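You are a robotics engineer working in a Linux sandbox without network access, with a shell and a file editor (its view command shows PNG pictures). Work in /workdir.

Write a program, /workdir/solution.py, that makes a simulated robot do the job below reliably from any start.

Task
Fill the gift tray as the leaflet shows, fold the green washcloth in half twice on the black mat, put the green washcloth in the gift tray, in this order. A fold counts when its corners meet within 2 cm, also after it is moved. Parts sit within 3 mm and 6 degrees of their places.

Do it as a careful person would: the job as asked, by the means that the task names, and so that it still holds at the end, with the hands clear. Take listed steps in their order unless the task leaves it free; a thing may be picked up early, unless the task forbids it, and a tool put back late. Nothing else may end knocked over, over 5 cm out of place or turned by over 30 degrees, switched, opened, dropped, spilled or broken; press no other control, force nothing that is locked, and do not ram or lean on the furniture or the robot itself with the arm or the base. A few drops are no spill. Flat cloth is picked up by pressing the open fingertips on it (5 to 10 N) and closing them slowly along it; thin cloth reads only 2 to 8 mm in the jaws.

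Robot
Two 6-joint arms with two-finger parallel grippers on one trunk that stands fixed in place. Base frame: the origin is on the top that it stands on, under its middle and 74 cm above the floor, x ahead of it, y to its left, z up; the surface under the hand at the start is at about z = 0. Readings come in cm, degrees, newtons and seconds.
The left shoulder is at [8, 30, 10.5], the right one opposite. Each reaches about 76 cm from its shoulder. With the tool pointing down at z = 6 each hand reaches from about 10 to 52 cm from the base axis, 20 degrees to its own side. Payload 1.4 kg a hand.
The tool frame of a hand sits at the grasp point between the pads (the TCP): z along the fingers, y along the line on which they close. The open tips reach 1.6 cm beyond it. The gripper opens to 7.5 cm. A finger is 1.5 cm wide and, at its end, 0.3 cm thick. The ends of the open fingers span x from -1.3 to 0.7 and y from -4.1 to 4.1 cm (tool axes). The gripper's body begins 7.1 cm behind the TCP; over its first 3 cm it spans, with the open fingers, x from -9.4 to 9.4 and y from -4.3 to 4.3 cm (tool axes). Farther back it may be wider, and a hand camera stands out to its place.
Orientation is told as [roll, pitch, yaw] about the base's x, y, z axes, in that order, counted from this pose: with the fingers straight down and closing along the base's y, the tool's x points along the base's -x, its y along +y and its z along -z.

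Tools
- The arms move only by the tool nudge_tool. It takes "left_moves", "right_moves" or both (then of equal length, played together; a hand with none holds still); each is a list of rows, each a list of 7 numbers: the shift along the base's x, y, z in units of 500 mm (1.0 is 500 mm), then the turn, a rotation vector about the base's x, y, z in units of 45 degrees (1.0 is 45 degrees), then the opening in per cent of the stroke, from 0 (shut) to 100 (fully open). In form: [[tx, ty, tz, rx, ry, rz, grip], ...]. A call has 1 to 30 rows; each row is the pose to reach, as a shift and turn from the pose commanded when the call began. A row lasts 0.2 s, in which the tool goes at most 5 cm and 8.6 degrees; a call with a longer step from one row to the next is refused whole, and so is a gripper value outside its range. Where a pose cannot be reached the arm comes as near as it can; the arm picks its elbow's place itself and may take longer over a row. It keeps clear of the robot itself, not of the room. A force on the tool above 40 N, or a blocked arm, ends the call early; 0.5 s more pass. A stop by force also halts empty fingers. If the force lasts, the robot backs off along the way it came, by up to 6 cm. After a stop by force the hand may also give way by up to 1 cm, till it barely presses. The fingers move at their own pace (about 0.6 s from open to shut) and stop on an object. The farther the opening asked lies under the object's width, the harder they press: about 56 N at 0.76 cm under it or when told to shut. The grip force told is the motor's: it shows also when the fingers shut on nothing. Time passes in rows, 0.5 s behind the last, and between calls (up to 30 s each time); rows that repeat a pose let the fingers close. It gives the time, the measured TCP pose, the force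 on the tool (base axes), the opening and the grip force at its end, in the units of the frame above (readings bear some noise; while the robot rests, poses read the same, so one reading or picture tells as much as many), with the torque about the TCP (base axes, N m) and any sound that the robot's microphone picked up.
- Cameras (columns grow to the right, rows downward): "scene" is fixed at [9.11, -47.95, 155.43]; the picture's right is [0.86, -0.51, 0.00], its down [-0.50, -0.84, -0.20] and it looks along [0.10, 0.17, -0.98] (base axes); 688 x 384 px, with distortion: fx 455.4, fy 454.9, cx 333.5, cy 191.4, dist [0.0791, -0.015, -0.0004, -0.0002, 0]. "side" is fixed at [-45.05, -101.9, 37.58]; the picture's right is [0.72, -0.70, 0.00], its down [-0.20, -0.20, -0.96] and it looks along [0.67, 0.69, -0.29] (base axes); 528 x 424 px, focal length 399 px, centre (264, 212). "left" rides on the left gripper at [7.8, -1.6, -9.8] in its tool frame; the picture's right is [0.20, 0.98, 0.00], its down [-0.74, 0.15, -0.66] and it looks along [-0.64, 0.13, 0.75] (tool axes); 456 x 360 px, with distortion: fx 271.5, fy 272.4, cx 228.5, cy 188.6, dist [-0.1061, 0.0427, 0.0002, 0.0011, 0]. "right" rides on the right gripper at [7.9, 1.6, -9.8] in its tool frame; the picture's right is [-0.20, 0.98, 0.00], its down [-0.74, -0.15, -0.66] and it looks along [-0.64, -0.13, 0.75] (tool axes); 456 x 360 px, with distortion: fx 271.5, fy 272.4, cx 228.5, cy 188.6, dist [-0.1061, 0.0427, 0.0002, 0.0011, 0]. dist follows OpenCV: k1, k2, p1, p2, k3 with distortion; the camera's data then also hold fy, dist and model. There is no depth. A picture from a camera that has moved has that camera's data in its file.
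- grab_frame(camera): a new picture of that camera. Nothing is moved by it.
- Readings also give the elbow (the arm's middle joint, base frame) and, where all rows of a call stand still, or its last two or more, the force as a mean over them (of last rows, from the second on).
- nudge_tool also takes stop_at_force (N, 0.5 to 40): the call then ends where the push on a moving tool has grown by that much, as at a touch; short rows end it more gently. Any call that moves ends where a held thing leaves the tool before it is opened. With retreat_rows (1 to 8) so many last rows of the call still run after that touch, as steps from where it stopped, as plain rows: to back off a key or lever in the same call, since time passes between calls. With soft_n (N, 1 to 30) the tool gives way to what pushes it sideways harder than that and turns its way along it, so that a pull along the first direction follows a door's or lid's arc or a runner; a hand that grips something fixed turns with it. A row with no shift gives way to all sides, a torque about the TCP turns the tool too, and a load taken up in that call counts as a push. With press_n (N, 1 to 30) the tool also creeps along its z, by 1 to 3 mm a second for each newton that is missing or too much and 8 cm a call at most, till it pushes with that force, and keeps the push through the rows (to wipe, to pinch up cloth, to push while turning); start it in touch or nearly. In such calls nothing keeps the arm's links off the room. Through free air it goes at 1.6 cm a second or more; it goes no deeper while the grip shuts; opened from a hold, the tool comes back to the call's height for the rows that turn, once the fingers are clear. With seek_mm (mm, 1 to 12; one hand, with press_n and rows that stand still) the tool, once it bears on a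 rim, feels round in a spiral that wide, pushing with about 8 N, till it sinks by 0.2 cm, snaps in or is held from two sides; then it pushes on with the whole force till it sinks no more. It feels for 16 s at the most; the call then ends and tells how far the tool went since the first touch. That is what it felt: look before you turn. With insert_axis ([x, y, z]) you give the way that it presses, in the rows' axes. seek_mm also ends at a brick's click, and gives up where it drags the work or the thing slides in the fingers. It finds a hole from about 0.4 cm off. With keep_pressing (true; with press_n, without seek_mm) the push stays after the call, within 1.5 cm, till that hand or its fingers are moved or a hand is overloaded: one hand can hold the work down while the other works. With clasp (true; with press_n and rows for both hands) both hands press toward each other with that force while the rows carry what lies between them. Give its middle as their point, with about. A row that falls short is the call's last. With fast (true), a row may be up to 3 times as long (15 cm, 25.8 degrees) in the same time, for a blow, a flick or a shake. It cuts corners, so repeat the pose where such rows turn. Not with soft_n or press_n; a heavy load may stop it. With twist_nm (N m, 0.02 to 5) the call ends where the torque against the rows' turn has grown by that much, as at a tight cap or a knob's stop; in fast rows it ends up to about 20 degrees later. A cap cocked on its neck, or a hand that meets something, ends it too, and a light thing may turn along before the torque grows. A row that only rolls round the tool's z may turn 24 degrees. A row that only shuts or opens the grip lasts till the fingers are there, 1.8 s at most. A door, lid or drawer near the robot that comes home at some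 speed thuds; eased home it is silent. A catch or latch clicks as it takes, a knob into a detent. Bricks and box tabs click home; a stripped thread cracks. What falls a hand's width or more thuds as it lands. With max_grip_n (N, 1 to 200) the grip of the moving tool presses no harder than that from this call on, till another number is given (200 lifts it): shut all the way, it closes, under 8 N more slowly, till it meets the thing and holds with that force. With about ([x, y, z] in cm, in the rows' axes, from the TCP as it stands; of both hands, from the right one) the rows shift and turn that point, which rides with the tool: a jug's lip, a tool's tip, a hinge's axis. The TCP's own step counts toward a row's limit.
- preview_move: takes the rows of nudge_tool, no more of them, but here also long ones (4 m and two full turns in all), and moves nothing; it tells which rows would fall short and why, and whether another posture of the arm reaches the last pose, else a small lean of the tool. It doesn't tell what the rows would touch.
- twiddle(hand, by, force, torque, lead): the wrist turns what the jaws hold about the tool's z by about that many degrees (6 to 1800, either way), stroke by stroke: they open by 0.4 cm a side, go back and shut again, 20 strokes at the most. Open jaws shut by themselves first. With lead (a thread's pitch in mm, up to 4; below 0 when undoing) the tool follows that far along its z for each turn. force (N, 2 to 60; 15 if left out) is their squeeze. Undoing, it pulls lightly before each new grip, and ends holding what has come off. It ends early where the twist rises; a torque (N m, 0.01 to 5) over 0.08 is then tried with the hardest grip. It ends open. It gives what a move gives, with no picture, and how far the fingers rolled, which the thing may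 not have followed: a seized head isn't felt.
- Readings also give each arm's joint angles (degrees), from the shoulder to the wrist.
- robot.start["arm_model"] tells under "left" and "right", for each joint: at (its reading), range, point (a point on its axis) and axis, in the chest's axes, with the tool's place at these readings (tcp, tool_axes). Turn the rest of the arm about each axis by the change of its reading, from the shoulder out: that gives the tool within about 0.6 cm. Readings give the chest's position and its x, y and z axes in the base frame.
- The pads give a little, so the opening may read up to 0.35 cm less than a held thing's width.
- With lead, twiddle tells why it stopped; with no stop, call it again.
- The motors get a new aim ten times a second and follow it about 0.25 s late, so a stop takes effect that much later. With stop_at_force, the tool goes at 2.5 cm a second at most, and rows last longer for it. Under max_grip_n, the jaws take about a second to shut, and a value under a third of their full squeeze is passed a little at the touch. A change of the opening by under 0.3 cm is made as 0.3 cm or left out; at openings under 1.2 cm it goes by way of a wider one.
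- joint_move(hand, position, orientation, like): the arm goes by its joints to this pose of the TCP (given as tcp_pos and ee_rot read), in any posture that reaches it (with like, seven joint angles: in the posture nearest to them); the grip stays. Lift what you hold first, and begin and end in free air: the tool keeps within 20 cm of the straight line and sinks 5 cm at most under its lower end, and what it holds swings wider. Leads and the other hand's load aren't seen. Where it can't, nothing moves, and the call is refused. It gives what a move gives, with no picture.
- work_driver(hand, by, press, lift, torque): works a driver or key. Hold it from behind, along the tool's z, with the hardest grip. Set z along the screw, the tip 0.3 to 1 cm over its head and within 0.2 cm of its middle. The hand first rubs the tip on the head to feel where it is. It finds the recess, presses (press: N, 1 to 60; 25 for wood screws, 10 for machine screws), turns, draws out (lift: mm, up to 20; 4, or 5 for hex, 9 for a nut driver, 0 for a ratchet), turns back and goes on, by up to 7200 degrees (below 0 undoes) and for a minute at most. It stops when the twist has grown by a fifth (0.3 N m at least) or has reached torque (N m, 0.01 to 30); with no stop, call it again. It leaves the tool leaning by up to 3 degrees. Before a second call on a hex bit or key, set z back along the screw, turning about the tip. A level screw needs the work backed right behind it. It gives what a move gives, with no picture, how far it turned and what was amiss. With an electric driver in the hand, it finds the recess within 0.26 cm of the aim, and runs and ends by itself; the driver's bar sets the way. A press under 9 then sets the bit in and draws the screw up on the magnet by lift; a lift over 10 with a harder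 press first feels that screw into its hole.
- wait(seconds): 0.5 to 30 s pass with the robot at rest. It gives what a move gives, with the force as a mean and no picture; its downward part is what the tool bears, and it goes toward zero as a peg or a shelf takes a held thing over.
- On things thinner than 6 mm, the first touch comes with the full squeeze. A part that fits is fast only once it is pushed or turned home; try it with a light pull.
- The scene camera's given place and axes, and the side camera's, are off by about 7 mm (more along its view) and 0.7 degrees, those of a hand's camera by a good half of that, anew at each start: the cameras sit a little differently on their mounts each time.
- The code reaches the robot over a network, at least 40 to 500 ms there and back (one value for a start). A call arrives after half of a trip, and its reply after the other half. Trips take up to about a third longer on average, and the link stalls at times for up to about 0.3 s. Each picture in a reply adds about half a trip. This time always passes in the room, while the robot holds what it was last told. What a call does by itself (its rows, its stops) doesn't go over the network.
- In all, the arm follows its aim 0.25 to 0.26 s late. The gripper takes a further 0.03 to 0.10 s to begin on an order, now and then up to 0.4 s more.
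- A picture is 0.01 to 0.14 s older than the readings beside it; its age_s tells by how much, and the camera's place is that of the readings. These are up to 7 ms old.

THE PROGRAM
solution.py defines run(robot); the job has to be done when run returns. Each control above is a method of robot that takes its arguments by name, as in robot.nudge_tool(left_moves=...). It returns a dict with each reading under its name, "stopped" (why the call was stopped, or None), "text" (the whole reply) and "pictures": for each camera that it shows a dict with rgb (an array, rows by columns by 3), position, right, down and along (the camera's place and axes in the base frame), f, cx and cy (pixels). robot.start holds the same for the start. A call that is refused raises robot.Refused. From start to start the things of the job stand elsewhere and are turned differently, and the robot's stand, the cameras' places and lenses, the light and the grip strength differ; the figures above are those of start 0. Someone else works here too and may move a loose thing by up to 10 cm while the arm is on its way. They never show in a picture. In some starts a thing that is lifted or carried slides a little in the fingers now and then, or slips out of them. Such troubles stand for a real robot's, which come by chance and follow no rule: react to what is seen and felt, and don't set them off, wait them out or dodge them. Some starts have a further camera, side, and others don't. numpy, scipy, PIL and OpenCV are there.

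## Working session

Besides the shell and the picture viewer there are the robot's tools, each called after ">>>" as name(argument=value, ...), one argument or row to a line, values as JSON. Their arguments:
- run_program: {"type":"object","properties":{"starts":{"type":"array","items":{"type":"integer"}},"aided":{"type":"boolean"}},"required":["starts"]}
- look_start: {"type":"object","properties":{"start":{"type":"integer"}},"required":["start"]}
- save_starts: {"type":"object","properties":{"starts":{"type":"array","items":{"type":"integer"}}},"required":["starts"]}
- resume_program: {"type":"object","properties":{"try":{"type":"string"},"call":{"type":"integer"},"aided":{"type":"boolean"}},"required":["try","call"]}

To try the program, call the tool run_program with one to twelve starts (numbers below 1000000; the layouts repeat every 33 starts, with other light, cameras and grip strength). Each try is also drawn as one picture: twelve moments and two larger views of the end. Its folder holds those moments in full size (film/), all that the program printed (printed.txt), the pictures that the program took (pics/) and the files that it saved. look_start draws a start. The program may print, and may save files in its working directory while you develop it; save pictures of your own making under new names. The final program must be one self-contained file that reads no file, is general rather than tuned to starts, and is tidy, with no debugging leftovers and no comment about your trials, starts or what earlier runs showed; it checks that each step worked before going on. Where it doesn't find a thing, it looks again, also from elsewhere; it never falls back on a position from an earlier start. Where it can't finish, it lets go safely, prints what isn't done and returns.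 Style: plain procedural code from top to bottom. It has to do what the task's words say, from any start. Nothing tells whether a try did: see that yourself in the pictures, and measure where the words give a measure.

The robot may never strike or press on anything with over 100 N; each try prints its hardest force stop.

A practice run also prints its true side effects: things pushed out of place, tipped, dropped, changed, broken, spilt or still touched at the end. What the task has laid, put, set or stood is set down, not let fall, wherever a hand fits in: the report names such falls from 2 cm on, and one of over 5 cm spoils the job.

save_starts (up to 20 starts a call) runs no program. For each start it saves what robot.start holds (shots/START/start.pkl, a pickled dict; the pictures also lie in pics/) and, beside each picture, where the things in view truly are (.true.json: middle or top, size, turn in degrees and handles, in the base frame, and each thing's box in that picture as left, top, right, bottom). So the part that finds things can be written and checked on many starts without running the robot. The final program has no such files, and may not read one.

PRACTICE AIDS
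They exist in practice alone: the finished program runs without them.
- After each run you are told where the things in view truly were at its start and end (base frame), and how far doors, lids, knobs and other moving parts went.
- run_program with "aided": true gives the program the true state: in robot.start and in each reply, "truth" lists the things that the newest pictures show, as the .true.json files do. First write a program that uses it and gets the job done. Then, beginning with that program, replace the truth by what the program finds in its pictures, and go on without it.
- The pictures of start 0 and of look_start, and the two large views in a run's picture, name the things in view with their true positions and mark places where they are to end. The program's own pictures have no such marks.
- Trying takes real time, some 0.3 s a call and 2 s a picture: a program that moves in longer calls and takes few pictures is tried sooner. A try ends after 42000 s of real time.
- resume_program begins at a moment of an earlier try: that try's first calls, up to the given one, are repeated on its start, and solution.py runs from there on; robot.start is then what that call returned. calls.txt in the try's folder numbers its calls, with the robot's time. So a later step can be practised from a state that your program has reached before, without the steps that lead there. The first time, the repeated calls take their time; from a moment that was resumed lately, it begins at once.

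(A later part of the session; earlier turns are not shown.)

>>> run_program(
  starts=[62,59,45,66,67,68,70,71,72,73,74,75],
  aided=true,
)

```text
start 62: the program ran to its end; ended at 413 s after 237 calls; force stops 0; side effects: none; picture: runs/019_start62/film.png
truly, at the start (base frame, cm): votive glass middle [37.6, -60.3, 1.8], turned 96.0 degrees; pink votive candle middle [40.0, -52.7, 3.4], turned 1.0 degrees; votive glass middle [19.3, -59.5, 1.8], turned -60.0 degrees; cream votive candle middle [27.9, -56.9, 3.4], turned 72.0 degrees; votive glass middle [27.1, -70.3, 1.8], turned -16.0 degrees; purple votive candle middle [54.5, -62.4, 3.4], turned -153.0 degrees; votive glass middle [57.0, -51.4, 1.8], turned -6.0 degrees; blue votive candle middle [10.2, -55.3, 3.4], turned -36.0 degrees; green washcloth middle [29.9, 1.4, 0.6], its own corners [[14.9, 15.6, 0.6], [15.6, -12.5, 0.6], [44.0, -12.3, 0.6], [43.3, 15.8, 0.6]], 100% lying open; black mat top [29.8, 1.5, 0.3], turned -90.0 degrees; gift tray top [28.8, -28.4, 0.6], turned -90.0 degrees; probe thermometer middle [9.4, -80.0, 0.9], turned 0.0 degrees; jar lid middle [12.2, -88.8, 8.4], turned -150.0 degrees; candle jar middle [12.2, -88.8, 4.5], turned -150.0 degrees; gift tray middle [28.8, -32.0, 1.4], turned -90.0 degrees; copper tray middle [9.5, -89.5, 0.7], turned -88.0 degrees
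truly, at the end (base frame, cm): votive glass middle [25.8, -42.3, 3.4], turned 146.0 degrees; pink votive candle middle [19.8, -42.4, 5.5], turned 35.0 degrees; votive glass middle [37.7, -42.3, 3.4], turned 8.0 degrees; cream votive candle middle [25.8, -42.3, 5.5], turned 124.0 degrees; votive glass middle [31.8, -42.2, 3.4], turned 48.0 degrees; purple votive candle middle [31.8, -42.3, 5.5], turned -130.0 degrees; votive glass middle [19.8, -42.3, 3.4], turned -29.0 degrees; blue votive candle middle [37.8, -42.3, 5.5], turned 46.0 degrees; green washcloth middle [29.1, -27.1, 2.0], its own corners [[23.5, -34.1, 3.5], [24.1, -34.3, 0.9], [23.5, -34.5, 1.5], [23.6, -35.0, 1.9]], 26% lying open; black mat top [29.8, 1.5, 0.3], turned -90.0 degrees; gift tray top [28.8, -28.4, 0.6], turned -90.0 degrees; probe thermometer middle [9.4, -80.0, 0.9], turned 0.0 degrees; jar lid middle [12.2, -88.8, 8.4], turned -150.0 degrees; candle jar middle [12.2, -88.8, 4.5], turned -150.0 degrees; copper tray middle [9.5, -89.5, 0.7], turned -88.0 degrees; gift tray middle [28.8, -32.0, 1.4], turned -90.0 degrees
truly, parts that move: unit button slides from 0 (shut) to 1 (open) mm: -0 at the start, -0 to -0 on the way, -0 at the end; hold button slides from 0 (shut) to 1 (open) mm: -0 at the start, -0 to -0 on the way, -0 at the end; power button slides from 0 (shut) to 1 (open) mm: -0 at the start, -0 to -0 on the way, -0 at the end
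Done: the tray is filled and the folded washcloth lies in it.

start 59: the program ran to its end; ended at 486 s after 234 calls; force stops 0; side effects: none; picture: runs/019_start59/film.png
truly, at the start (base frame, cm): votive glass middle [18.8, -70.1, 1.8], turned 124.0 degrees; pink votive candle middle [29.4, -50.7, 3.4], turned 114.0 degrees; votive glass middle [32.4, -67.8, 1.8], turned -7.0 degrees; cream votive candle middle [23.3, -59.5, 3.4], turned 79.0 degrees; votive glass middle [6.4, -47.1, 1.8], turned 127.0 degrees; purple votive candle middle [34.6, -58.3, 3.4], turned 111.0 degrees; votive glass middle [42.0, -50.8, 1.8], turned 74.0 degrees; blue votive candle middle [49.9, -60.8, 3.4], turned 43.0 degrees; green washcloth middle [29.9, 1.4, 0.6], its own corners [[14.9, 15.6, 0.6], [15.6, -12.5, 0.6], [44.0, -12.3, 0.6], [43.3, 15.8, 0.6]], 100% lying open; black mat top [29.8, 1.5, 0.3], turned -90.0 degrees; gift tray top [28.8, -28.4, 0.6], turned -90.0 degrees; unit button middle [0.8, -79.5, 1.8], slid to -0.0 (shut 0.0, open 0.1); probe thermometer middle [9.4, -80.0, 0.9], turned 0.0 degrees; power button middle [-0.2, -80.0, 1.8], slid to -0.0 (shut 0.0, open 0.1); hold button middle [0.8, -80.5, 1.8], slid to -0.0 (shut 0.0, open 0.1); jar lid middle [12.2, -88.8, 8.4], turned -150.0 degrees
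truly, at the end (base frame, cm): votive glass middle [37.8, -42.4, 3.4], turned -166.0 degrees; pink votive candle middle [19.8, -42.3, 5.5], turned 150.0 degrees; votive glass middle [25.7, -42.3, 3.4], turned 47.0 degrees; cream votive candle middle [25.8, -42.4, 5.5], turned 137.0 degrees; votive glass middle [31.7, -42.3, 3.4], turned -143.0 degrees; purple votive candle middle [31.8, -42.4, 5.5], turned 151.0 degrees; votive glass middle [19.8, -42.4, 3.4], turned 105.0 degrees; blue votive candle middle [37.8, -42.4, 5.5], turned 77.0 degrees; green washcloth middle [28.6, -27.5, 2.0], its own corners [[22.9, -34.4, 3.5], [23.4, -34.9, 0.9], [22.9, -34.9, 1.6], [23.6, -35.8, 1.6]], 26% lying open; black mat top [29.8, 1.5, 0.3], turned -90.0 degrees; gift tray top [28.7, -28.5, 0.6], turned -90.0 degrees; unit button middle [0.8, -79.5, 1.8], slid to -0.0 (shut 0.0, open 0.1); probe thermometer middle [9.4, -80.0, 0.9], turned 0.0 degrees; power button middle [-0.2, -80.0, 1.8], slid to -0.0 (shut 0.0, open 0.1); hold button middle [0.8, -80.5, 1.8], slid to -0.0 (shut 0.0, open 0.1); jar lid middle [12.2, -88.8, 8.4], turned -150.0 degrees
truly, parts that move: unit button slides from 0 (shut) to 1 (open) mm: -0 at the start, -0 to -0 on the way, -0 at the end; power button slides from 0 (shut) to 1 (open) mm: -0 at the start, -0 to -0 on the way, -0 at the end; hold button slides from 0 (shut) to 1 (open) mm: -0 at the start, -0 to -0 on the way, -0 at the end
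Done: the tray is filled and the folded washcloth lies in it.

start 45: the program ran to its end; ended at 444 s after 259 calls; force stops 0; side effects: none; picture: runs/019_start45/film.png
truly, at the start (base frame, cm): votive glass middle [33.2, -68.7, 1.8], turned 73.0 degrees; pink votive candle middle [35.1, -57.0, 3.4], turned 92.0 degrees; votive glass middle [9.2, -55.7, 1.8], turned -161.0 degrees; cream votive candle middle [10.8, -66.2, 3.4], turned -68.0 degrees; votive glass middle [52.0, -59.1, 1.8], turned -170.0 degrees; purple votive candle middle [57.1, -51.0, 3.4], turned -74.0 degrees; votive glass middle [43.8, -52.1, 1.8], turned 131.0 degrees; blue votive candle middle [18.9, -55.1, 3.4], turned 35.0 degrees; green washcloth middle [29.9, 1.4, 0.6], its own corners [[14.9, 15.6, 0.6], [15.6, -12.5, 0.6], [44.0, -12.3, 0.6], [43.3, 15.8, 0.6]], 100% lying open; black mat top [29.8, 1.5, 0.3], turned -90.0 degrees; gift tray top [28.8, -28.4, 0.6], turned -90.0 degrees; probe thermometer middle [9.4, -80.0, 0.9], turned 0.0 degrees; jar lid middle [12.2, -88.8, 8.4], turned -150.0 degrees; candle jar middle [12.2, -88.8, 4.5], turned -150.0 degrees; copper tray middle [9.5, -89.5, 0.7], turned -88.0 degrees; plastic beaker middle [4.9, -90.0, 3.5], turned -58.0 degrees
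truly, at the end (base frame, cm): votive glass middle [25.8, -42.4, 3.4], turned 125.0 degrees; pink votive candle middle [19.9, -42.2, 5.5], turned 135.0 degrees; votive glass middle [31.7, -42.3, 3.4], turned -79.0 degrees; cream votive candle middle [25.9, -42.3, 5.5], turned 11.0 degrees; votive glass middle [19.9, -42.3, 3.4], turned -138.0 degrees; purple votive candle middle [31.8, -42.3, 5.5], turned -132.0 degrees; votive glass middle [37.9, -42.3, 3.4], turned 161.0 degrees; blue votive candle middle [37.8, -42.2, 5.5], turned 119.0 degrees; green washcloth middle [28.9, -27.2, 2.0], its own corners [[23.0, -34.0, 3.7], [23.0, -34.1, 0.9], [22.5, -34.2, 1.8], [23.2, -34.8, 1.9]], 26% lying open; black mat top [29.8, 1.5, 0.3], turned -90.0 degrees; gift tray top [28.8, -28.4, 0.6], turned -90.0 degrees; probe thermometer middle [9.4, -80.0, 0.9], turned 0.0 degrees; jar lid middle [12.2, -88.8, 8.4], turned -150.0 degrees; candle jar middle [12.2, -88.8, 4.5], turned -150.0 degrees; copper tray middle [9.5, -89.5, 0.7], turned -88.0 degrees; gift tray middle [28.8, -32.0, 1.4], turned -90.0 degrees
truly, parts that move: unit button slides from 0 (shut) to 1 (open) mm: -0 at the start, -0 to -0 on the way, -0 at the end; hold button slides from 0 (shut) to 1 (open) mm: -0 at the start, -0 to -0 on the way, -0 at the end; power button slides from 0 (shut) to 1 (open) mm: -0 at the start, -0 to -0 on the way, -0 at the end
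Done: the tray is filled and the folded washcloth lies in it.

start 66: the program ran to its end; ended at 470 s after 247 calls; force stops 0; side effects: none; picture: runs/019_start66/film.png
truly, at the start (base frame, cm): votive glass middle [7.7, -47.7, 1.8], turned 134.0 degrees; pink votive candle middle [33.8, -69.8, 3.4], turned -14.0 degrees; votive glass middle [26.7, -51.7, 1.8], turned -12.0 degrees; cream votive candle middle [0.6, -60.6, 3.4], turned -79.0 degrees; votive glass middle [47.1, -71.1, 1.8], turned 94.0 degrees; purple votive candle middle [42.2, -52.3, 3.4], turned -54.0 degrees; votive glass middle [55.6, -55.0, 1.8], turned 164.0 degrees; blue votive candle middle [17.2, -70.5, 3.4], turned 107.0 degrees; green washcloth middle [29.9, 1.4, 0.6], its own corners [[14.9, 15.6, 0.6], [15.6, -12.5, 0.6], [44.0, -12.3, 0.6], [43.3, 15.8, 0.6]], 100% lying open; black mat top [29.8, 1.5, 0.3], turned -90.0 degrees; gift tray top [28.8, -28.4, 0.6], turned -90.0 degrees; probe thermometer middle [9.4, -80.0, 0.9], turned 0.0 degrees; jar lid middle [12.2, -88.8, 8.4], turned -150.0 degrees; candle jar middle [12.2, -88.8, 4.5], turned -150.0 degrees; gift tray middle [28.8, -32.0, 1.4], turned -90.0 degrees; copper tray middle [9.5, -89.5, 0.7], turned -88.0 degrees
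truly, at the end (base frame, cm): votive glass middle [31.7, -42.3, 3.4], turned -139.0 degrees; pink votive candle middle [19.8, -42.5, 5.5], turned 45.0 degrees; votive glass middle [37.8, -42.4, 3.4], turned 35.0 degrees; cream votive candle middle [25.8, -42.3, 5.5], turned 23.0 degrees; votive glass middle [19.8, -42.4, 3.4], turned 122.0 degrees; purple votive candle middle [31.8, -42.3, 5.5], turned -12.0 degrees; votive glass middle [25.8, -42.3, 3.4], turned -170.0 degrees; blue votive candle middle [37.8, -42.4, 5.5], turned -173.0 degrees; green washcloth middle [28.9, -26.9, 2.0], its own corners [[23.1, -33.9, 3.6], [23.6, -34.0, 0.9], [23.0, -34.3, 1.5], [23.3, -34.7, 1.9]], 26% lying open; black mat top [29.8, 1.5, 0.3], turned -90.0 degrees; gift tray top [28.8, -28.4, 0.6], turned -90.0 degrees; probe thermometer middle [9.4, -80.0, 0.9], turned 0.0 degrees; jar lid middle [12.2, -88.8, 8.4], turned -150.0 degrees; candle jar middle [12.2, -88.8, 4.5], turned -150.0 degrees; gift tray middle [28.8, -32.0, 1.4], turned -90.0 degrees; copper tray middle [9.5, -89.5, 0.7], turned -88.0 degrees
truly, parts that move: unit button slides from 0 (shut) to 1 (open) mm: -0 at the start, -0 to -0 on the way, -0 at the end; hold button slides from 0 (shut) to 1 (open) mm: -0 at the start, -0 to -0 on the way, -0 at the end; power button slides from 0 (shut) to 1 (open) mm: -0 at the start, -0 to -0 on the way, -0 at the end
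Done: the tray is filled and the folded washcloth lies in it.

start 67: the program ran to its end; ended at 455 s after 241 calls; force stops 0; side effects: none; picture: runs/019_start67/film.png
truly, at the start (base frame, cm): votive glass middle [18.6, -61.1, 1.8], turned -178.0 degrees; pink votive candle middle [31.1, -53.9, 3.4], turned 78.0 degrees; votive glass middle [23.5, -53.9, 1.8], turned -2.0 degrees; cream votive candle middle [37.6, -67.9, 3.4], turned 59.0 degrees; votive glass middle [4.7, -63.2, 1.8], turned 134.0 degrees; purple votive candle middle [21.5, -70.1, 3.4], turned 135.0 degrees; votive glass middle [49.9, -67.6, 1.8], turned 126.0 degrees; blue votive candle middle [44.4, -54.1, 3.4], turned 150.0 degrees; green washcloth middle [29.9, 1.4, 0.6], its own corners [[14.9, 15.6, 0.6], [15.6, -12.5, 0.6], [44.0, -12.3, 0.6], [43.3, 15.8, 0.6]], 100% lying open; black mat top [29.8, 1.5, 0.3], turned -90.0 degrees; gift tray top [28.8, -28.4, 0.6], turned -90.0 degrees; probe thermometer middle [9.4, -80.0, 0.9], turned 0.0 degrees; jar lid middle [12.2, -88.8, 8.4], turned -150.0 degrees; candle jar middle [12.2, -88.8, 4.5], turned -150.0 degrees; copper tray middle [9.5, -89.5, 0.7], turned -88.0 degrees; plastic beaker middle [4.9, -90.0, 3.5], turned -58.0 degrees
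truly, at the end (base frame, cm): votive glass middle [37.8, -42.2, 3.4], turned -106.0 degrees; pink votive candle middle [19.7, -42.2, 5.5], turned 122.0 degrees; votive glass middle [25.7, -42.2, 3.4], turned 3.0 degrees; cream votive candle middle [25.8, -42.3, 5.5], turned 85.0 degrees; votive glass middle [31.8, -42.2, 3.4], turned -134.0 degrees; purple votive candle middle [31.9, -42.3, 5.5], turned -135.0 degrees; votive glass middle [19.8, -42.3, 3.4], turned 153.0 degrees; blue votive candle middle [37.8, -42.1, 5.5], turned -167.0 degrees; green washcloth middle [29.1, -27.2, 2.0], its own corners [[23.2, -33.7, 3.5], [23.6, -34.3, 0.9], [23.0, -34.2, 1.5], [23.6, -35.2, 1.5]], 26% lying open; black mat top [29.8, 1.5, 0.3], turned -90.0 degrees; gift tray top [28.8, -28.4, 0.6], turned -90.0 degrees; probe thermometer middle [9.4, -80.0, 0.9], turned 0.0 degrees; jar lid middle [12.2, -88.8, 8.4], turned -150.0 degrees; candle jar middle [12.2, -88.8, 4.5], turned -150.0 degrees; gift tray middle [28.8, -32.0, 1.4], turned -90.0 degrees; copper tray middle [9.5, -89.5, 0.7], turned -88.0 degrees
truly, parts that move: unit button slides from 0 (shut) to 1 (open) mm: -0 at the start, -0 to -0 on the way, -0 at the end; hold button slides from 0 (shut) to 1 (open) mm: -0 at the start, -0 to -0 on the way, -0 at the end; power button slides from 0 (shut) to 1 (open) mm: -0 at the start, -0 to -0 on the way, -0 at the end
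Done: the tray is filled and the folded washcloth lies in it.

start 68: the program ran to its end; ended at 381 s after 227 calls; force stops 0; side effects: none; picture: runs/019_start68/film.png
truly, at the start (base frame, cm): votive glass middle [9.1, -58.2, 1.8], turned 98.0 degrees; pink votive candle middle [1.6, -66.6, 3.4], turned 9.0 degrees; votive glass middle [25.5, -62.6, 1.8], turned -44.0 degrees; cream votive candle middle [17.4, -52.9, 3.4], turned 138.0 degrees; votive glass middle [48.6, -56.4, 1.8], turned -52.0 degrees; purple votive candle middle [42.6, -66.8, 3.4], turned -61.0 degrees; votive glass middle [38.4, -51.4, 1.8], turned 173.0 degrees; blue votive candle middle [29.7, -54.4, 3.4], turned 44.0 degrees; green washcloth middle [29.9, 1.4, 0.6], its own corners [[14.9, 15.6, 0.6], [15.6, -12.5, 0.6], [44.0, -12.3, 0.6], [43.3, 15.8, 0.6]], 100% lying open; black mat top [29.8, 1.5, 0.3], turned -90.0 degrees; gift tray top [28.8, -28.4, 0.6], turned -90.0 degrees; probe thermometer middle [9.4, -80.0, 0.9], turned 0.0 degrees; jar lid middle [12.2, -88.8, 8.4], turned -150.0 degrees; candle jar middle [12.2, -88.8, 4.5], turned -150.0 degrees; copper tray middle [9.5, -89.5, 0.7], turned -88.0 degrees; plastic beaker middle [4.9, -90.0, 3.5], turned -58.0 degrees
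truly, at the end (base frame, cm): votive glass middle [31.7, -42.3, 3.4], turned 180.0 degrees; pink votive candle middle [19.7, -42.2, 5.5], turned 105.0 degrees; votive glass middle [25.7, -42.3, 3.4], turned 25.0 degrees; cream votive candle middle [25.7, -42.2, 5.5], turned -161.0 degrees; votive glass middle [19.7, -42.3, 3.4], turned -20.0 degrees; purple votive candle middle [31.7, -42.3, 5.5], turned -14.0 degrees; votive glass middle [37.7, -42.3, 3.4], turned -153.0 degrees; blue votive candle middle [37.7, -42.3, 5.5], turned 89.0 degrees; green washcloth middle [28.9, -27.2, 2.0], its own corners [[23.1, -34.3, 3.7], [23.5, -34.0, 0.9], [23.2, -34.7, 1.3], [23.3, -35.0, 1.8]], 25% lying open; black mat top [29.8, 1.5, 0.3], turned -90.0 degrees; gift tray top [28.8, -28.4, 0.6], turned -90.0 degrees; probe thermometer middle [9.4, -80.0, 0.9], turned 0.0 degrees; jar lid middle [12.2, -88.8, 8.4], turned -150.0 degrees; candle jar middle [12.2, -88.8, 4.5], turned -150.0 degrees; copper tray middle [9.5, -89.5, 0.7], turned -88.0 degrees; gift tray middle [28.8, -32.0, 1.4], turned -90.0 degrees
truly, parts that move: unit button slides from 0 (shut) to 1 (open) mm: -0 at the start, -0 to -0 on the way, -0 at the end; hold button slides from 0 (shut) to 1 (open) mm: -0 at the start, -0 to -0 on the way, -0 at the end; power button slides from 0 (shut) to 1 (open) mm: -0 at the start, -0 to -0 on the way, -0 at the end
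Done: the tray is filled and the folded washcloth lies in it.

start 70: the program ran to its end; ended at 414 s after 235 calls; force stops 0; side effects: none; picture: runs/019_start70/film.png
truly, at the start (base frame, cm): votive glass middle [38.4, -58.1, 1.8], turned 178.0 degrees; pink votive candle middle [18.3, -58.5, 3.4], turned -116.0 degrees; votive glass middle [27.6, -54.5, 1.8], turned 91.0 degrees; cream votive candle middle [10.5, -67.3, 3.4], turned 68.0 degrees; votive glass middle [32.3, -68.3, 1.8], turned -134.0 degrees; purple votive candle middle [0.5, -45.8, 3.4], turned 48.0 degrees; votive glass middle [49.9, -64.0, 1.8], turned 133.0 degrees; blue votive candle middle [46.8, -55.6, 3.4], turned -12.0 degrees; green washcloth middle [29.9, 1.4, 0.6], its own corners [[14.9, 15.6, 0.6], [15.6, -12.5, 0.6], [44.0, -12.3, 0.6], [43.3, 15.8, 0.6]], 100% lying open; black mat top [29.8, 1.5, 0.3], turned -90.0 degrees; gift tray top [28.8, -28.4, 0.6], turned -90.0 degrees; probe thermometer middle [9.4, -80.0, 0.9], turned 0.0 degrees; jar lid middle [12.2, -88.8, 8.4], turned -150.0 degrees; candle jar middle [12.2, -88.8, 4.5], turned -150.0 degrees; gift tray middle [28.8, -32.0, 1.4], turned -90.0 degrees; copper tray middle [9.5, -89.5, 0.7], turned -88.0 degrees
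truly, at the end (base frame, cm): votive glass middle [25.7, -42.3, 3.4], turned -121.0 degrees; pink votive candle middle [19.7, -42.3, 5.5], turned -39.0 degrees; votive glass middle [37.8, -42.3, 3.4], turned 140.0 degrees; cream votive candle middle [25.7, -42.2, 5.5], turned 152.0 degrees; votive glass middle [31.8, -42.3, 3.4], turned -78.0 degrees; purple votive candle middle [31.8, -42.3, 5.5], turned 157.0 degrees; votive glass middle [19.7, -42.3, 3.4], turned 166.0 degrees; blue votive candle middle [37.7, -42.3, 5.5], turned 1.0 degrees; green washcloth middle [29.2, -27.1, 2.0], its own corners [[23.2, -33.9, 3.6], [24.0, -34.4, 0.9], [23.4, -34.3, 1.5], [23.7, -35.2, 1.7]], 26% lying open; black mat top [29.8, 1.5, 0.3], turned -90.0 degrees; gift tray top [28.8, -28.4, 0.6], turned -90.0 degrees; probe thermometer middle [9.4, -80.0, 0.9], turned 0.0 degrees; jar lid middle [12.2, -88.8, 8.4], turned -150.0 degrees; candle jar middle [12.2, -88.8, 4.5], turned -150.0 degrees; copper tray middle [9.5, -89.5, 0.7], turned -88.0 degrees; gift tray middle [28.8, -32.0, 1.4], turned -90.0 degrees
truly, parts that move: unit button slides from 0 (shut) to 1 (open) mm: -0 at the start, -0 to -0 on the way, -0 at the end; hold button slides from 0 (shut) to 1 (open) mm: -0 at the start, -0 to -0 on the way, -0 at the end; power button slides from 0 (shut) to 1 (open) mm: -0 at the start, -0 to -0 on the way, -0 at the end
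Done: the tray is filled and the folded washcloth lies in it.

start 71: the program ran to its end; ended at 491 s after 281 calls; force stops 0; side effects: none; picture: runs/019_start71/film.png
truly, at the start (base frame, cm): votive glass middle [11.6, -52.6, 1.8], turned 13.0 degrees; pink votive candle middle [46.2, -62.8, 3.4], turned 101.0 degrees; votive glass middle [7.1, -68.6, 1.8], turned 125.0 degrees; cream votive candle middle [4.0, -57.5, 3.4], turned -178.0 degrees; votive glass middle [36.8, -61.2, 1.8], turned -93.0 degrees; purple votive candle middle [43.3, -51.9, 3.4], turned -59.0 degrees; votive glass middle [28.4, -51.6, 1.8], turned -54.0 degrees; blue votive candle middle [36.7, -68.7, 3.4], turned -7.0 degrees; green washcloth middle [29.9, 1.4, 0.6], its own corners [[14.9, 15.6, 0.6], [15.6, -12.5, 0.6], [44.0, -12.3, 0.6], [43.3, 15.8, 0.6]], 100% lying open; black mat top [29.8, 1.5, 0.3], turned -90.0 degrees; gift tray top [28.8, -28.4, 0.6], turned -90.0 degrees; probe thermometer middle [9.4, -80.0, 0.9], turned 0.0 degrees; jar lid middle [12.2, -88.8, 8.4], turned -150.0 degrees; candle jar middle [12.2, -88.8, 4.5], turned -150.0 degrees; copper tray middle [9.5, -89.5, 0.7], turned -88.0 degrees; plastic beaker middle [4.9, -90.0, 3.5], turned -58.0 degrees
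truly, at the end (base frame, cm): votive glass middle [25.8, -42.3, 3.4], turned 108.0 degrees; pink votive candle middle [19.9, -42.3, 5.5], turned 137.0 degrees; votive glass middle [31.8, -42.3, 3.4], turned -146.0 degrees; cream votive candle middle [25.8, -42.3, 5.5], turned -88.0 degrees; votive glass middle [19.9, -42.3, 3.4], turned -8.0 degrees; purple votive candle middle [31.8, -42.3, 5.5], turned -20.0 degrees; votive glass middle [37.8, -42.3, 3.4], turned -11.0 degrees; blue votive candle middle [37.9, -42.3, 5.5], turned 26.0 degrees; green washcloth middle [29.1, -27.6, 2.0], its own corners [[23.0, -34.3, 3.7], [23.7, -34.9, 0.9], [23.2, -34.6, 1.5], [23.6, -35.6, 1.5]], 26% lying open; black mat top [29.8, 1.5, 0.3], turned -90.0 degrees; gift tray top [28.8, -28.4, 0.6], turned -90.0 degrees; probe thermometer middle [9.4, -80.0, 0.9], turned 0.0 degrees; jar lid middle [12.2, -88.8, 8.4], turned -150.0 degrees; candle jar middle [12.2, -88.8, 4.5], turned -150.0 degrees; copper tray middle [9.5, -89.5, 0.7], turned -88.0 degrees; gift tray middle [28.8, -32.0, 1.4], turned -90.0 degrees
truly, parts that move: unit button slides from 0 (shut) to 1 (open) mm: -0 at the start, -0 to -0 on the way, -0 at the end; hold button slides from 0 (shut) to 1 (open) mm: -0 at the start, -0 to -0 on the way, -0 at the end; power button slides from 0 (shut) to 1 (open) mm: -0 at the start, -0 to -0 on the way, -0 at the end
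Done: the tray is filled and the folded washcloth lies in it.

start 72: the program ran to its end; ended at 402 s after 256 calls; force stops 0; side effects: none; picture: runs/019_start72/film.png
truly, at the start (base frame, cm): votive glass middle [4.0, -52.3, 1.8], turned -139.0 degrees; pink votive candle middle [17.9, -57.4, 3.4], turned 171.0 degrees; votive glass middle [14.0, -69.7, 1.8], turned -167.0 degrees; cream votive candle middle [30.6, -65.8, 3.4], turned -22.0 degrees; votive glass middle [45.8, -52.8, 1.8], turned 134.0 degrees; purple votive candle middle [41.5, -61.1, 3.4], turned -179.0 degrees; votive glass middle [59.2, -58.8, 1.8], turned 82.0 degrees; blue votive candle middle [33.8, -53.7, 3.4], turned 147.0 degrees; green washcloth middle [29.9, 1.4, 0.6], its own corners [[14.9, 15.6, 0.6], [15.6, -12.5, 0.6], [44.0, -12.3, 0.6], [43.3, 15.8, 0.6]], 100% lying open; black mat top [29.8, 1.5, 0.3], turned -90.0 degrees; gift tray top [28.8, -28.4, 0.6], turned -90.0 degrees; probe thermometer middle [9.4, -80.0, 0.9], turned 0.0 degrees; jar lid middle [12.2, -88.8, 8.4], turned -150.0 degrees; candle jar middle [12.2, -88.8, 4.5], turned -150.0 degrees; copper tray middle [9.5, -89.5, 0.7], turned -88.0 degrees; plastic beaker middle [4.9, -90.0, 3.5], turned -58.0 degrees
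truly, at the end (base frame, cm): votive glass middle [31.7, -42.4, 3.4], turned -46.0 degrees; pink votive candle middle [19.8, -42.3, 5.5], turned -125.0 degrees; votive glass middle [37.8, -42.3, 3.4], turned -90.0 degrees; cream votive candle middle [25.7, -42.4, 5.5], turned 13.0 degrees; votive glass middle [25.7, -42.4, 3.4], turned 163.0 degrees; purple votive candle middle [31.7, -42.2, 5.5], turned -159.0 degrees; votive glass middle [19.8, -42.3, 3.4], turned 96.0 degrees; blue votive candle middle [37.8, -42.4, 5.5], turned -170.0 degrees; green washcloth middle [29.3, -27.5, 2.0], its own corners [[23.3, -34.5, 3.7], [23.9, -34.7, 0.9], [23.3, -34.7, 1.6], [23.8, -35.4, 1.9]], 26% lying open; black mat top [29.8, 1.5, 0.3], turned -90.0 degrees; gift tray top [28.8, -28.4, 0.6], turned -90.0 degrees; probe thermometer middle [9.4, -80.0, 0.9], turned 0.0 degrees; jar lid middle [12.2, -88.8, 8.4], turned -150.0 degrees; candle jar middle [12.2, -88.8, 4.5], turned -150.0 degrees; copper tray middle [9.5, -89.5, 0.7], turned -88.0 degrees; gift tray middle [28.8, -32.0, 1.4], turned -90.0 degrees
truly, parts that move: unit button slides from 0 (shut) to 1 (open) mm: -0 at the start, -0 to -0 on the way, -0 at the end; hold button slides from 0 (shut) to 1 (open) mm: -0 at the start, -0 to -0 on the way, -0 at the end; power button slides from 0 (shut) to 1 (open) mm: -0 at the start, -0 to -0 on the way, -0 at the end
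Done: the tray is filled and the folded washcloth lies in it.

start 73: the program ran to its end; ended at 432 s after 239 calls; force stops 0; side effects: none; picture: runs/019_start73/film.png
truly, at the start (base frame, cm): votive glass middle [7.6, -49.4, 1.8], turned 15.0 degrees; pink votive candle middle [24.3, -59.5, 3.4], turned -118.0 degrees; votive glass middle [12.1, -61.0, 1.8], turned 4.0 degrees; cream votive candle middle [12.7, -69.1, 3.4], turned -143.0 degrees; votive glass middle [36.8, -55.9, 1.8], turned 22.0 degrees; purple votive candle middle [45.4, -64.7, 3.4], turned 74.0 degrees; votive glass middle [44.8, -55.3, 1.8], turned 179.0 degrees; blue votive candle middle [32.1, -69.5, 3.4], turned -28.0 degrees; green washcloth middle [29.9, 1.4, 0.6], its own corners [[14.9, 15.6, 0.6], [15.6, -12.5, 0.6], [44.0, -12.3, 0.6], [43.3, 15.8, 0.6]], 100% lying open; black mat top [29.8, 1.5, 0.3], turned -90.0 degrees; gift tray top [28.8, -28.4, 0.6], turned -90.0 degrees; probe thermometer middle [9.4, -80.0, 0.9], turned 0.0 degrees; jar lid middle [12.2, -88.8, 8.4], turned -150.0 degrees; candle jar middle [12.2, -88.8, 4.5], turned -150.0 degrees; copper tray middle [9.5, -89.5, 0.7], turned -88.0 degrees; plastic beaker middle [4.9, -90.0, 3.5], turned -58.0 degrees
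truly, at the end (base frame, cm): votive glass middle [37.8, -42.2, 3.4], turned 101.0 degrees; pink votive candle middle [19.8, -42.3, 5.5], turned -59.0 degrees; votive glass middle [31.7, -42.3, 3.4], turned 88.0 degrees; cream votive candle middle [25.8, -42.2, 5.5], turned -62.0 degrees; votive glass middle [19.8, -42.2, 3.4], turned 37.0 degrees; purple votive candle middle [31.7, -42.2, 5.5], turned 116.0 degrees; votive glass middle [25.7, -42.2, 3.4], turned -152.0 degrees; blue votive candle middle [37.7, -42.1, 5.5], turned 29.0 degrees; green washcloth middle [29.0, -27.0, 1.9], its own corners [[24.0, -34.4, 3.4], [23.6, -33.9, 0.9], [23.6, -34.8, 1.1], [24.0, -35.1, 1.6]], 26% lying open; black mat top [29.8, 1.5, 0.3], turned -90.0 degrees; gift tray top [28.8, -28.4, 0.6], turned -90.0 degrees; probe thermometer middle [9.4, -80.0, 0.9], turned 0.0 degrees; jar lid middle [12.2, -88.8, 8.4], turned -150.0 degrees; candle jar middle [12.2, -88.8, 4.5], turned -150.0 degrees; copper tray middle [9.5, -89.5, 0.7], turned -88.0 degrees; gift tray middle [28.8, -32.0, 1.4], turned -90.0 degrees
truly, parts that move: unit button slides from 0 (shut) to 1 (open) mm: -0 at the start, -0 to -0 on the way, -0 at the end; hold button slides from 0 (shut) to 1 (open) mm: -0 at the start, -0 to -0 on the way, -0 at the end; power button slides from 0 (shut) to 1 (open) mm: -0 at the start, -0 to -0 on the way, -0 at the end
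Done: the tray is filled and the folded washcloth lies in it.

start 74: the program ran to its end; ended at 413 s after 227 calls; force stops 0; side effects: none; picture: runs/019_start74/film.png
truly, at the start (base frame, cm): votive glass middle [23.3, -69.3, 1.8], turned -24.0 degrees; pink votive candle middle [9.8, -55.6, 3.4], turned 87.0 degrees; votive glass middle [25.9, -51.5, 1.8], turned 64.0 degrees; cream votive candle middle [0.4, -43.3, 3.4], turned 121.0 degrees; votive glass middle [1.1, -61.5, 1.8], turned 84.0 degrees; purple votive candle middle [34.1, -51.8, 3.4], turned 17.0 degrees; votive glass middle [48.1, -71.1, 1.8], turned 167.0 degrees; blue votive candle middle [41.9, -56.6, 3.4], turned -45.0 degrees; green washcloth middle [29.9, 1.4, 0.6], its own corners [[14.9, 15.6, 0.6], [15.6, -12.5, 0.6], [44.0, -12.3, 0.6], [43.3, 15.8, 0.6]], 100% lying open; black mat top [29.8, 1.5, 0.3], turned -90.0 degrees; gift tray top [28.8, -28.4, 0.6], turned -90.0 degrees; probe thermometer middle [9.4, -80.0, 0.9], turned 0.0 degrees; jar lid middle [12.2, -88.8, 8.4], turned -150.0 degrees; candle jar middle [12.2, -88.8, 4.5], turned -150.0 degrees; gift tray middle [28.8, -32.0, 1.4], turned -90.0 degrees; copper tray middle [9.5, -89.5, 0.7], turned -88.0 degrees
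truly, at the end (base frame, cm): votive glass middle [37.8, -42.4, 3.4], turned 42.0 degrees; pink votive candle middle [19.7, -42.4, 5.5], turned 169.0 degrees; votive glass middle [25.7, -42.3, 3.4], turned 81.0 degrees; cream votive candle middle [25.8, -42.1, 5.5], turned -99.0 degrees; votive glass middle [31.8, -42.2, 3.4], turned -176.0 degrees; purple votive candle middle [31.9, -42.2, 5.5], turned 56.0 degrees; votive glass middle [19.8, -42.3, 3.4], turned -172.0 degrees; blue votive candle middle [37.8, -42.3, 5.5], turned 6.0 degrees; green washcloth middle [29.1, -27.0, 2.0], its own corners [[23.0, -33.8, 3.8], [23.7, -34.1, 0.9], [23.1, -34.0, 1.6], [23.5, -34.7, 2.0]], 25% lying open; black mat top [29.8, 1.5, 0.3], turned -90.0 degrees; gift tray top [28.8, -28.4, 0.6], turned -90.0 degrees; probe thermometer middle [9.4, -80.0, 0.9], turned 0.0 degrees; jar lid middle [12.2, -88.8, 8.4], turned -150.0 degrees; candle jar middle [12.2, -88.8, 4.5], turned -150.0 degrees; copper tray middle [9.5, -89.5, 0.7], turned -88.0 degrees; gift tray middle [28.8, -32.0, 1.4], turned -90.0 degrees
truly, parts that move: unit button slides from 0 (shut) to 1 (open) mm: -0 at the start, -0 to -0 on the way, -0 at the end; hold button slides from 0 (shut) to 1 (open) mm: -0 at the start, -0 to -0 on the way, -0 at the end; power button slides from 0 (shut) to 1 (open) mm: -0 at the start, -0 to -0 on the way, -0 at the end
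Done: the tray is filled and the folded washcloth lies in it.

start 75: the program ran to its end; ended at 396 s after 242 calls; force stops 0; side effects: none; picture: runs/019_start75/film.png
truly, at the start (base frame, cm): votive glass middle [5.9, -63.2, 1.8], turned -97.0 degrees; pink votive candle middle [30.2, -59.1, 3.4], turned -178.0 degrees; votive glass middle [33.0, -66.5, 1.8], turned -140.0 degrees; cream votive candle middle [4.7, -43.1, 3.4], turned -55.0 degrees; votive glass middle [2.0, -52.2, 1.8], turned 96.0 degrees; purple votive candle middle [40.8, -68.4, 3.4], turned -91.0 degrees; votive glass middle [45.3, -53.0, 1.8], turned 72.0 degrees; blue votive candle middle [17.1, -56.5, 3.4], turned 179.0 degrees; green washcloth middle [29.9, 1.4, 0.6], its own corners [[14.9, 15.6, 0.6], [15.6, -12.5, 0.6], [44.0, -12.3, 0.6], [43.3, 15.8, 0.6]], 100% lying open; black mat top [29.8, 1.5, 0.3], turned -90.0 degrees; gift tray top [28.8, -28.4, 0.6], turned -90.0 degrees; gift tray middle [28.8, -32.0, 1.4], turned -90.0 degrees; leaflet middle [56.7, -25.0, 13.3], turned -90.0 degrees; candle lid middle [72.8, -39.0, 8.2], turned 110.0 degrees; finished candle middle [72.8, -39.0, 4.3], turned 110.0 degrees; waxed wick middle [72.0, -55.9, 6.5], turned 90.0 degrees
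truly, at the end (base frame, cm): votive glass middle [37.7, -42.3, 3.4], turned -9.0 degrees; pink votive candle middle [19.8, -42.3, 5.5], turned -126.0 degrees; votive glass middle [19.8, -42.3, 3.4], turned -117.0 degrees; cream votive candle middle [25.7, -42.3, 5.5], turned 67.0 degrees; votive glass middle [31.8, -42.3, 3.4], turned -168.0 degrees; purple votive candle middle [31.7, -42.4, 5.5], turned -44.0 degrees; votive glass middle [25.7, -42.3, 3.4], turned 102.0 degrees; blue votive candle middle [37.7, -42.3, 5.5], turned -114.0 degrees; green washcloth middle [28.9, -27.0, 2.0], its own corners [[23.3, -34.3, 3.6], [23.8, -34.2, 0.9], [23.3, -34.8, 1.4], [23.6, -35.0, 1.9]], 26% lying open; black mat top [29.8, 1.5, 0.3], turned -90.0 degrees; gift tray top [28.8, -28.4, 0.6], turned -90.0 degrees; gift tray middle [28.8, -32.0, 1.4], turned -90.0 degrees; leaflet middle [56.7, -25.0, 13.3], turned -90.0 degrees; candle lid middle [72.8, -39.0, 8.2], turned 110.0 degrees; finished candle middle [72.8, -39.0, 4.3], turned 110.0 degrees; waxed wick middle [72.0, -55.9, 6.5], turned 90.0 degrees
truly, parts that move: unit button slides from 0 (shut) to 1 (open) mm: -0 at the start, -0 to -0 on the way, -0 at the end; hold button slides from 0 (shut) to 1 (open) mm: -0 at the start, -0 to -0 on the way, -0 at the end; power button slides from 0 (shut) to 1 (open) mm: -0 at the start, -0 to -0 on the way, -0 at the end
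Done: the tray is filled and the folded washcloth lies in it.
```

```bash
cd /workdir && python3 sm.py 019 p | sed 's/PRINT.*//' | cut -c1-230; python3 sm.py 019 c | sed 's/PRINT.*//' | cut -c1-230; grep -c "left the tool" runs/019_*/out.txt | tr '\n' ' '
```

```text
45 gl 4:0.06 gl 2:0.07 gl 5:0.11 gl 4:0.06 gl 3:0.07 bl 2:-0.01 pu 3:0.11 pu 2:0.02 cr 2:0.00 pi 3:0.02 
59 gl 4:0.04 gl- gl 2:-0.03 gl 2:-0.08 gl 2:0.05 bl 4:-0.17 bl 2:0.00 pu 2:-0.04 cr 3:-0.03 pi 2:0.00 
62 gl 2:-0.01 gl 2:-0.10 gl 2:-0.13 gl 3:0.13 gl 3:-0.12 bl 2:-0.04 pu 3:0.06 pu 2:-0.01 cr 2:-0.04 pi 2:-0.02 
66 gl 2:0.04 gl 2:-0.13 gl 3:-0.03 gl 2:-0.09 gl 2:-0.02 gl 2:0.07 bl 2:-0.10 pu 2:-0.07 cr 3:0.01 pi 2:0.05 
67 gl 3:0.04 gl 2:0.04 gl 2:0.06 gl 2:0.08 gl 2:0.08 bl 2:-0.06 pu 2:0.03 cr 2:-0.07 pi 3:0.02 
68 gl 4:0.05 gl- gl 3:-0.13 gl 3:-0.09 gl 2:0.03 bl 3:-0.12 pu 2:-0.06 pu 2:0.02 cr 2:0.02 pi 2:0.02 
70 gl 2:0.07 gl 5:-0.07 gl 4:-0.07 gl 3:0.12 gl 2:0.09 bl 2:-0.09 pu 4:0.03 cr 2:0.01 pi 2:0.02 
71 gl 2:0.03 gl 2:-0.04 gl 3:-0.09 gl 4:0.02 bl 3:-0.02 pu 2:-0.05 cr 2:0.01 pi 5:-0.13 pi pi pi pi 2:-0.04 
72 gl 3:0.13 gl 3:0.09 gl 2:0.04 gl 2:0.15 gl 2:0.06 bl 2:-0.07 pu 2:0.05 cr 3:0.04 pi pi 2:0.03 
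73 gl- gl 2:0.02 gl 5:0.03 gl 2:-0.10 gl 2:0.06 bl 3:-0.13 pu 3:-0.08 pu 2:0.04 cr 3:-0.09 pi 4:0.00 
74 gl 2:0.01 gl- gl 2:-0.11 gl 2:-0.09 gl 2:0.16 gl 2:0.02 bl 3:-0.10 pu 2:0.07 cr 2:0.02 pi 2:-0.03 
75 gl 5:0.07 gl 2:0.07 gl 2:-0.03 gl 3:-0.09 bl 2:-0.04 pu 3:-0.17 pu 3:0.05 cr 2:-0.02 pi 2:-0.02 
45 g0.36/0.36 F1(-0.1 -0.7|-0.1 -0.2) g0.78 [0.4 -0.2|-0.3 -0.2|0.0 -1.2]=1.2 g1.11 [0.0 0.1|-0.5 -0.1|0.2 -0.7]=0.9 
59 g0.46/0.56 F1(0.0 -0.8|-0.1 -0.1) g0.79 [0.2 0.1|-0.3 -0.1|0.0 -0.9]=1.0 g1.16 [-0.5 0.5|-0.5 0.0|0.2 -0.9]=1.6 
62 g0.32/0.34 F1(-0.2 -0.7|0.0 -0.2) g0.77 [0.2 0.1|-0.3 -0.3|-0.5 -0.8]=1.1 g1.12 [-0.6 0.2|-0.6 -0.2|-0.5 -0.7]=0.9 
66 g0.53/0.36 F1(-0.1 -0.9|-0.2 -0.1) g0.59 [0.2 0.0|-0.4 -0.2|-0.3 -0.8]=0.9 g1.12 [-0.5 0.1|-0.6 -0.3|-0.3 -0.7]=0.8 
67 g0.35/0.53 F1(0.1 -0.7|-0.1 -0.3) g0.88 [0.3 -0.2|-0.3 -0.2|0.0 -1.3]=1.3 g1.08 [-0.4 0.6|-0.6 0.1|0.0 -0.9]=1.6 
68 g0.33/0.36 F1(-0.1 -0.9|0.1 -0.2) g0.81 [0.2 0.0|-0.1 -0.3|-0.2 -0.9]=1.0 g1.14 [-0.4 -0.3|-0.3 -0.7|-0.2 -1.0]=1.0 
70 g0.35/0.35 F1(-0.2 -0.9|-0.1 0.0) g0.81 [0.0 0.3|-0.3 0.0|-0.4 -0.8]=1.2 g1.13 [-0.8 0.5|-0.6 0.1|-0.3 -0.8]=1.4 
71 g0.51/0.36 F1(-0.2 -1.0|-0.2 0.0) g0.74 [0.1 0.1|-0.4 0.0|-0.2 -1.1]=1.2 g1.12 [-0.7 0.6|-0.5 0.3|-0.1 -0.7]=1.4 
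72 g0.52/0.53 F1(0.0 -0.9|-0.2 -0.2) g0.71 [0.0 0.0|-0.5 -0.2|-0.2 -1.0]=1.0 g1.12 [-0.6 0.2|-0.6 0.0|-0.1 -0.7]=1.0 
73 g0.34/0.54 F1(-0.1 -1.0|0.0 -0.5) g0.62 [0.7 -0.5|-0.3 -0.5|0.1 -1.1]=1.1 g1.12 [0.4 -0.5|0.0 -0.9|0.4 -1.2]=1.3 
74 g0.34/0.36 F1(-0.2 -1.0|-0.1 -0.2) g0.78 [0.0 -0.1|-0.3 -0.2|-0.2 -1.0]=1.0 g1.12 [-0.7 0.3|-0.6 0.1|-0.2 -0.6]=1.0 
75 g0.35/0.37 F1(-0.2 -0.8|0.0 -0.2) g0.81 [0.2 0.0|-0.3 -0.3|-0.1 -0.9]=0.9 g1.14 [-0.5 -0.1|-0.5 -0.6|-0.2 -0.8]=0.8 
runs/019_start45/out.txt:0 runs/019_start59/out.txt:0 runs/019_start62/out.txt:0 runs/019_start66/out.txt:0 runs/019_start67/out.txt:0 runs/019_start68/out.txt:0 runs/019_start70/out.txt:0 runs/019_start71/out.txt:1 runs/019_start72/out.txt:1 runs/019_start73/out.txt:0 runs/019_start74/out.txt:0 runs/019_start75/out.txt:0 
```

View /workdir/runs/019_start62/film.png

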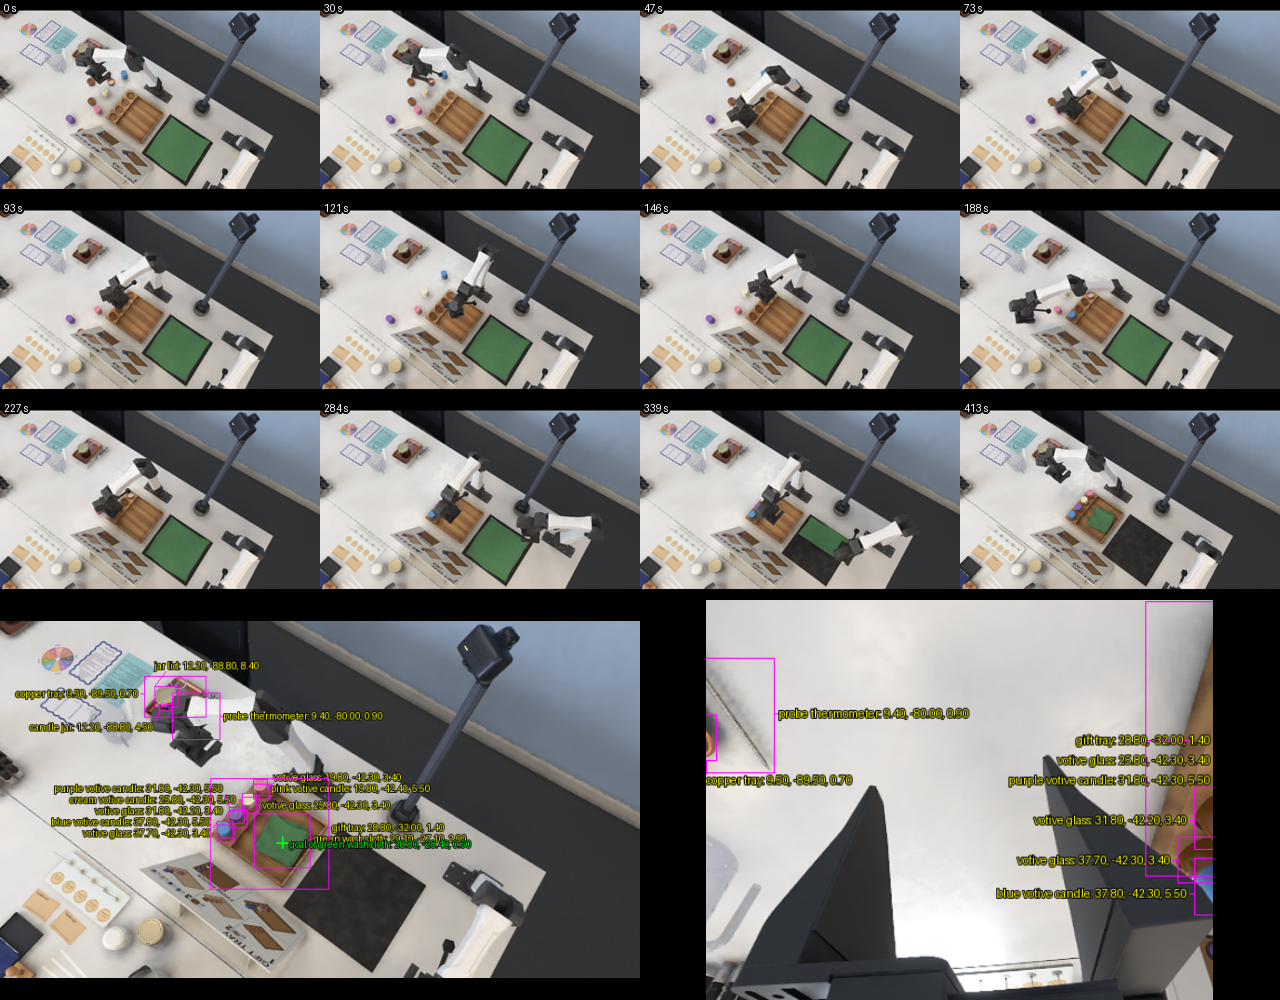

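```bash
cd /workdir && n=$(grep -n "took cream" runs/019_start71/out.txt | head -1 | cut -d: -f1); tail -n +$n runs/019_start71/out.txt | grep -v "^#[0-9]* t=" | grep -v "^  held" | cut -c1-170 | sed -n '8,75p'; grep -n "left the tool" runs/019_start7[12]/out.txt | cut -c1-260
```

```text
placed cream (array([-0.24,  0.06,  0.26]), array([ 0.47, -0.13]), 0.88)
#135 pic right close_in<take<seat
close_in pink [ 47.02 -62.85   0.  ] [-0.04  0.14  0.19] 1.00
#139 pic right see_held<take<seat
took pink True
#141 pic right see_held<bring<set_down
bring pink miss [-0.09 -0.05  1.25] axis [0.15 0.14] reg 0.89 41
#143 pic right see_held<bring<set_down
bring pink miss [-0.32  0.17 -0.04] axis [ 0.61 -0.03] reg 0.91 42
#145 pic right see_held<bring<set_down
bring pink miss [-0.15  0.08 -0.11] axis [ 0.15 -0.08] reg 0.73 32
#147 pic right see_held<bring<set_down
bring pink miss [-0.18  0.01 -0.09] axis [-0.01 -0.03] reg 0.70 30
#149 pic right see_held<bring<set_down
bring pink miss [-0.15 -0.12 -0.11] axis [-0.08  0.03] reg 0.69 29
lowered pink depth 0.39 left -0.13
#153 pic right shows_at<set_down<park
placed pink (array([ 0.39, -0.26,  0.11]), array([-0.77,  0.22]), 1.0)
#155 pic right close_in<take<seat
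close_in pink [ 29.31 -30.99   0.6 ] [ 0.37 -0.22  0.06] 1.00
#158 pic right see_held<take<seat
took pink True
#163 pic right look_from<search<seat
#165 pic right look_from<close_in_on_fallen<take
inspected (array([-0.  , -0.  ,  0.01]), array([-0.25, -0.97,  0.  ]), np.float64(1.0))
uneven pink 0.037 of 0.12 facing 0.70
took pink True
lay_aside pink ends False [ 23.96 -61.45   4.1 ] -2.1240489121466126
laid aside
#176 pic right look_from<search<seat
#178 pic right look_from<close_in_on_fallen<take
inspected (array([ 0.12,  0.23, -0.07]), array([0.65, 0.76, 0.  ]), np.float64(1.0))
uneven pink 0.028 of 0.12 facing 0.69
took pink True
lay_aside pink across True [ 24.39 -61.6    4.88] -2.9075820970362876
laid aside
#190 pic right look_from<search<seat
#192 pic right close_in<take<seat
close_in pink [ 23.67 -62.28   0.  ] [-0.16  0.04  0.05] 1.00
#195 pic right see_held<take<seat
took pink True
#197 pic right see_held<bring<set_down
bring pink miss [-0.26  0.02  1.49] axis [ 0.37 -0.05] reg 0.99 71
#199 pic right see_held<bring<set_down
bring pink miss [0.06 0.04 0.11] axis [-0.54  0.06] reg 1.00 76
lowered pink depth 3.56 left -0.04
#203 pic right shows_at<set_down<seat
placed pink (array([-0.18,  0.06,  0.19]), array([0.48, 0.08]), 0.92)
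#206 pic left look_from<look_down_on<find_corner
#208 pic left look_from<look_down_on<find_corner
#211 pic right look_from<look_down_on<find_corner
#213 pic right look_from<look_down_on<find_corner
SEEN 1 [ 14.96  15.6   15.66 -12.52  44.06 -12.35  43.31  15.86] [28.12 28.39 28.23 28.35] TRUE [[14.9, 15.6, 0.6], [15.6, -12.5, 0.6], [44.0, -12.3, 0.6], [43.3, 15.8, 0
#215 pic left hover<take_cloth<first_fold
#216 pic right hover<take_cloth<first_fold
hover left lean 18 18 True off -0.25 open 4.30 reg 0.93 145
hover right lean 18 18 True off -0.05 open 4.00 reg 0.99 95
touch [ 0.06 -0.18  0.26] [ 0.09 -0.11  0.3 ]
pinched (array([ 0.95, -0.25,  0.33]), 0.51) (array([0.66, 0.08, 0.49]), 0.36)
#222 pic left fold_over<first_fold<run
target left True [0.6 0.  0. ]
#223 pic right fold_over<first_fold<run
target right True [ 0.4 -0.1  0. ]
landed (array([ 0.15, -0.1 ,  0.02]), 0.49) (array([0.09, 0.01, 0.18]), 0.34)
#231 pic left look_from<look_down_on<find_corner
#233 pic left look_from<look_down_on<find_corner
#236 pic right look_from<look_down_on<find_corner
#238 pic right look_from<look_down_on<find_corner
runs/019_start71/out.txt:249:#159 t=264.1 14r 15s  | r [25.61, -34.84, 16.45] [-0.8, -2.1, -3.7] F[0.2, -0.2, 0.0] g0.0 stopped in row 7 (right hand): the held thing left the tool; the commanded pose is now the measured one heard: thud stopped in row 7 (right 
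runs/019_start72/out.txt:244:#159 t=243.9 18r 10s  | r [18.09, -51.03, 12.59] [-0.8, -1.1, -51.7] F[0.2, -0.7, 0.7] g0.95 stopped in row 7 (right hand): the held thing left the tool; the commanded pose is now the measured one stopped in row 7 (right hand): the
```

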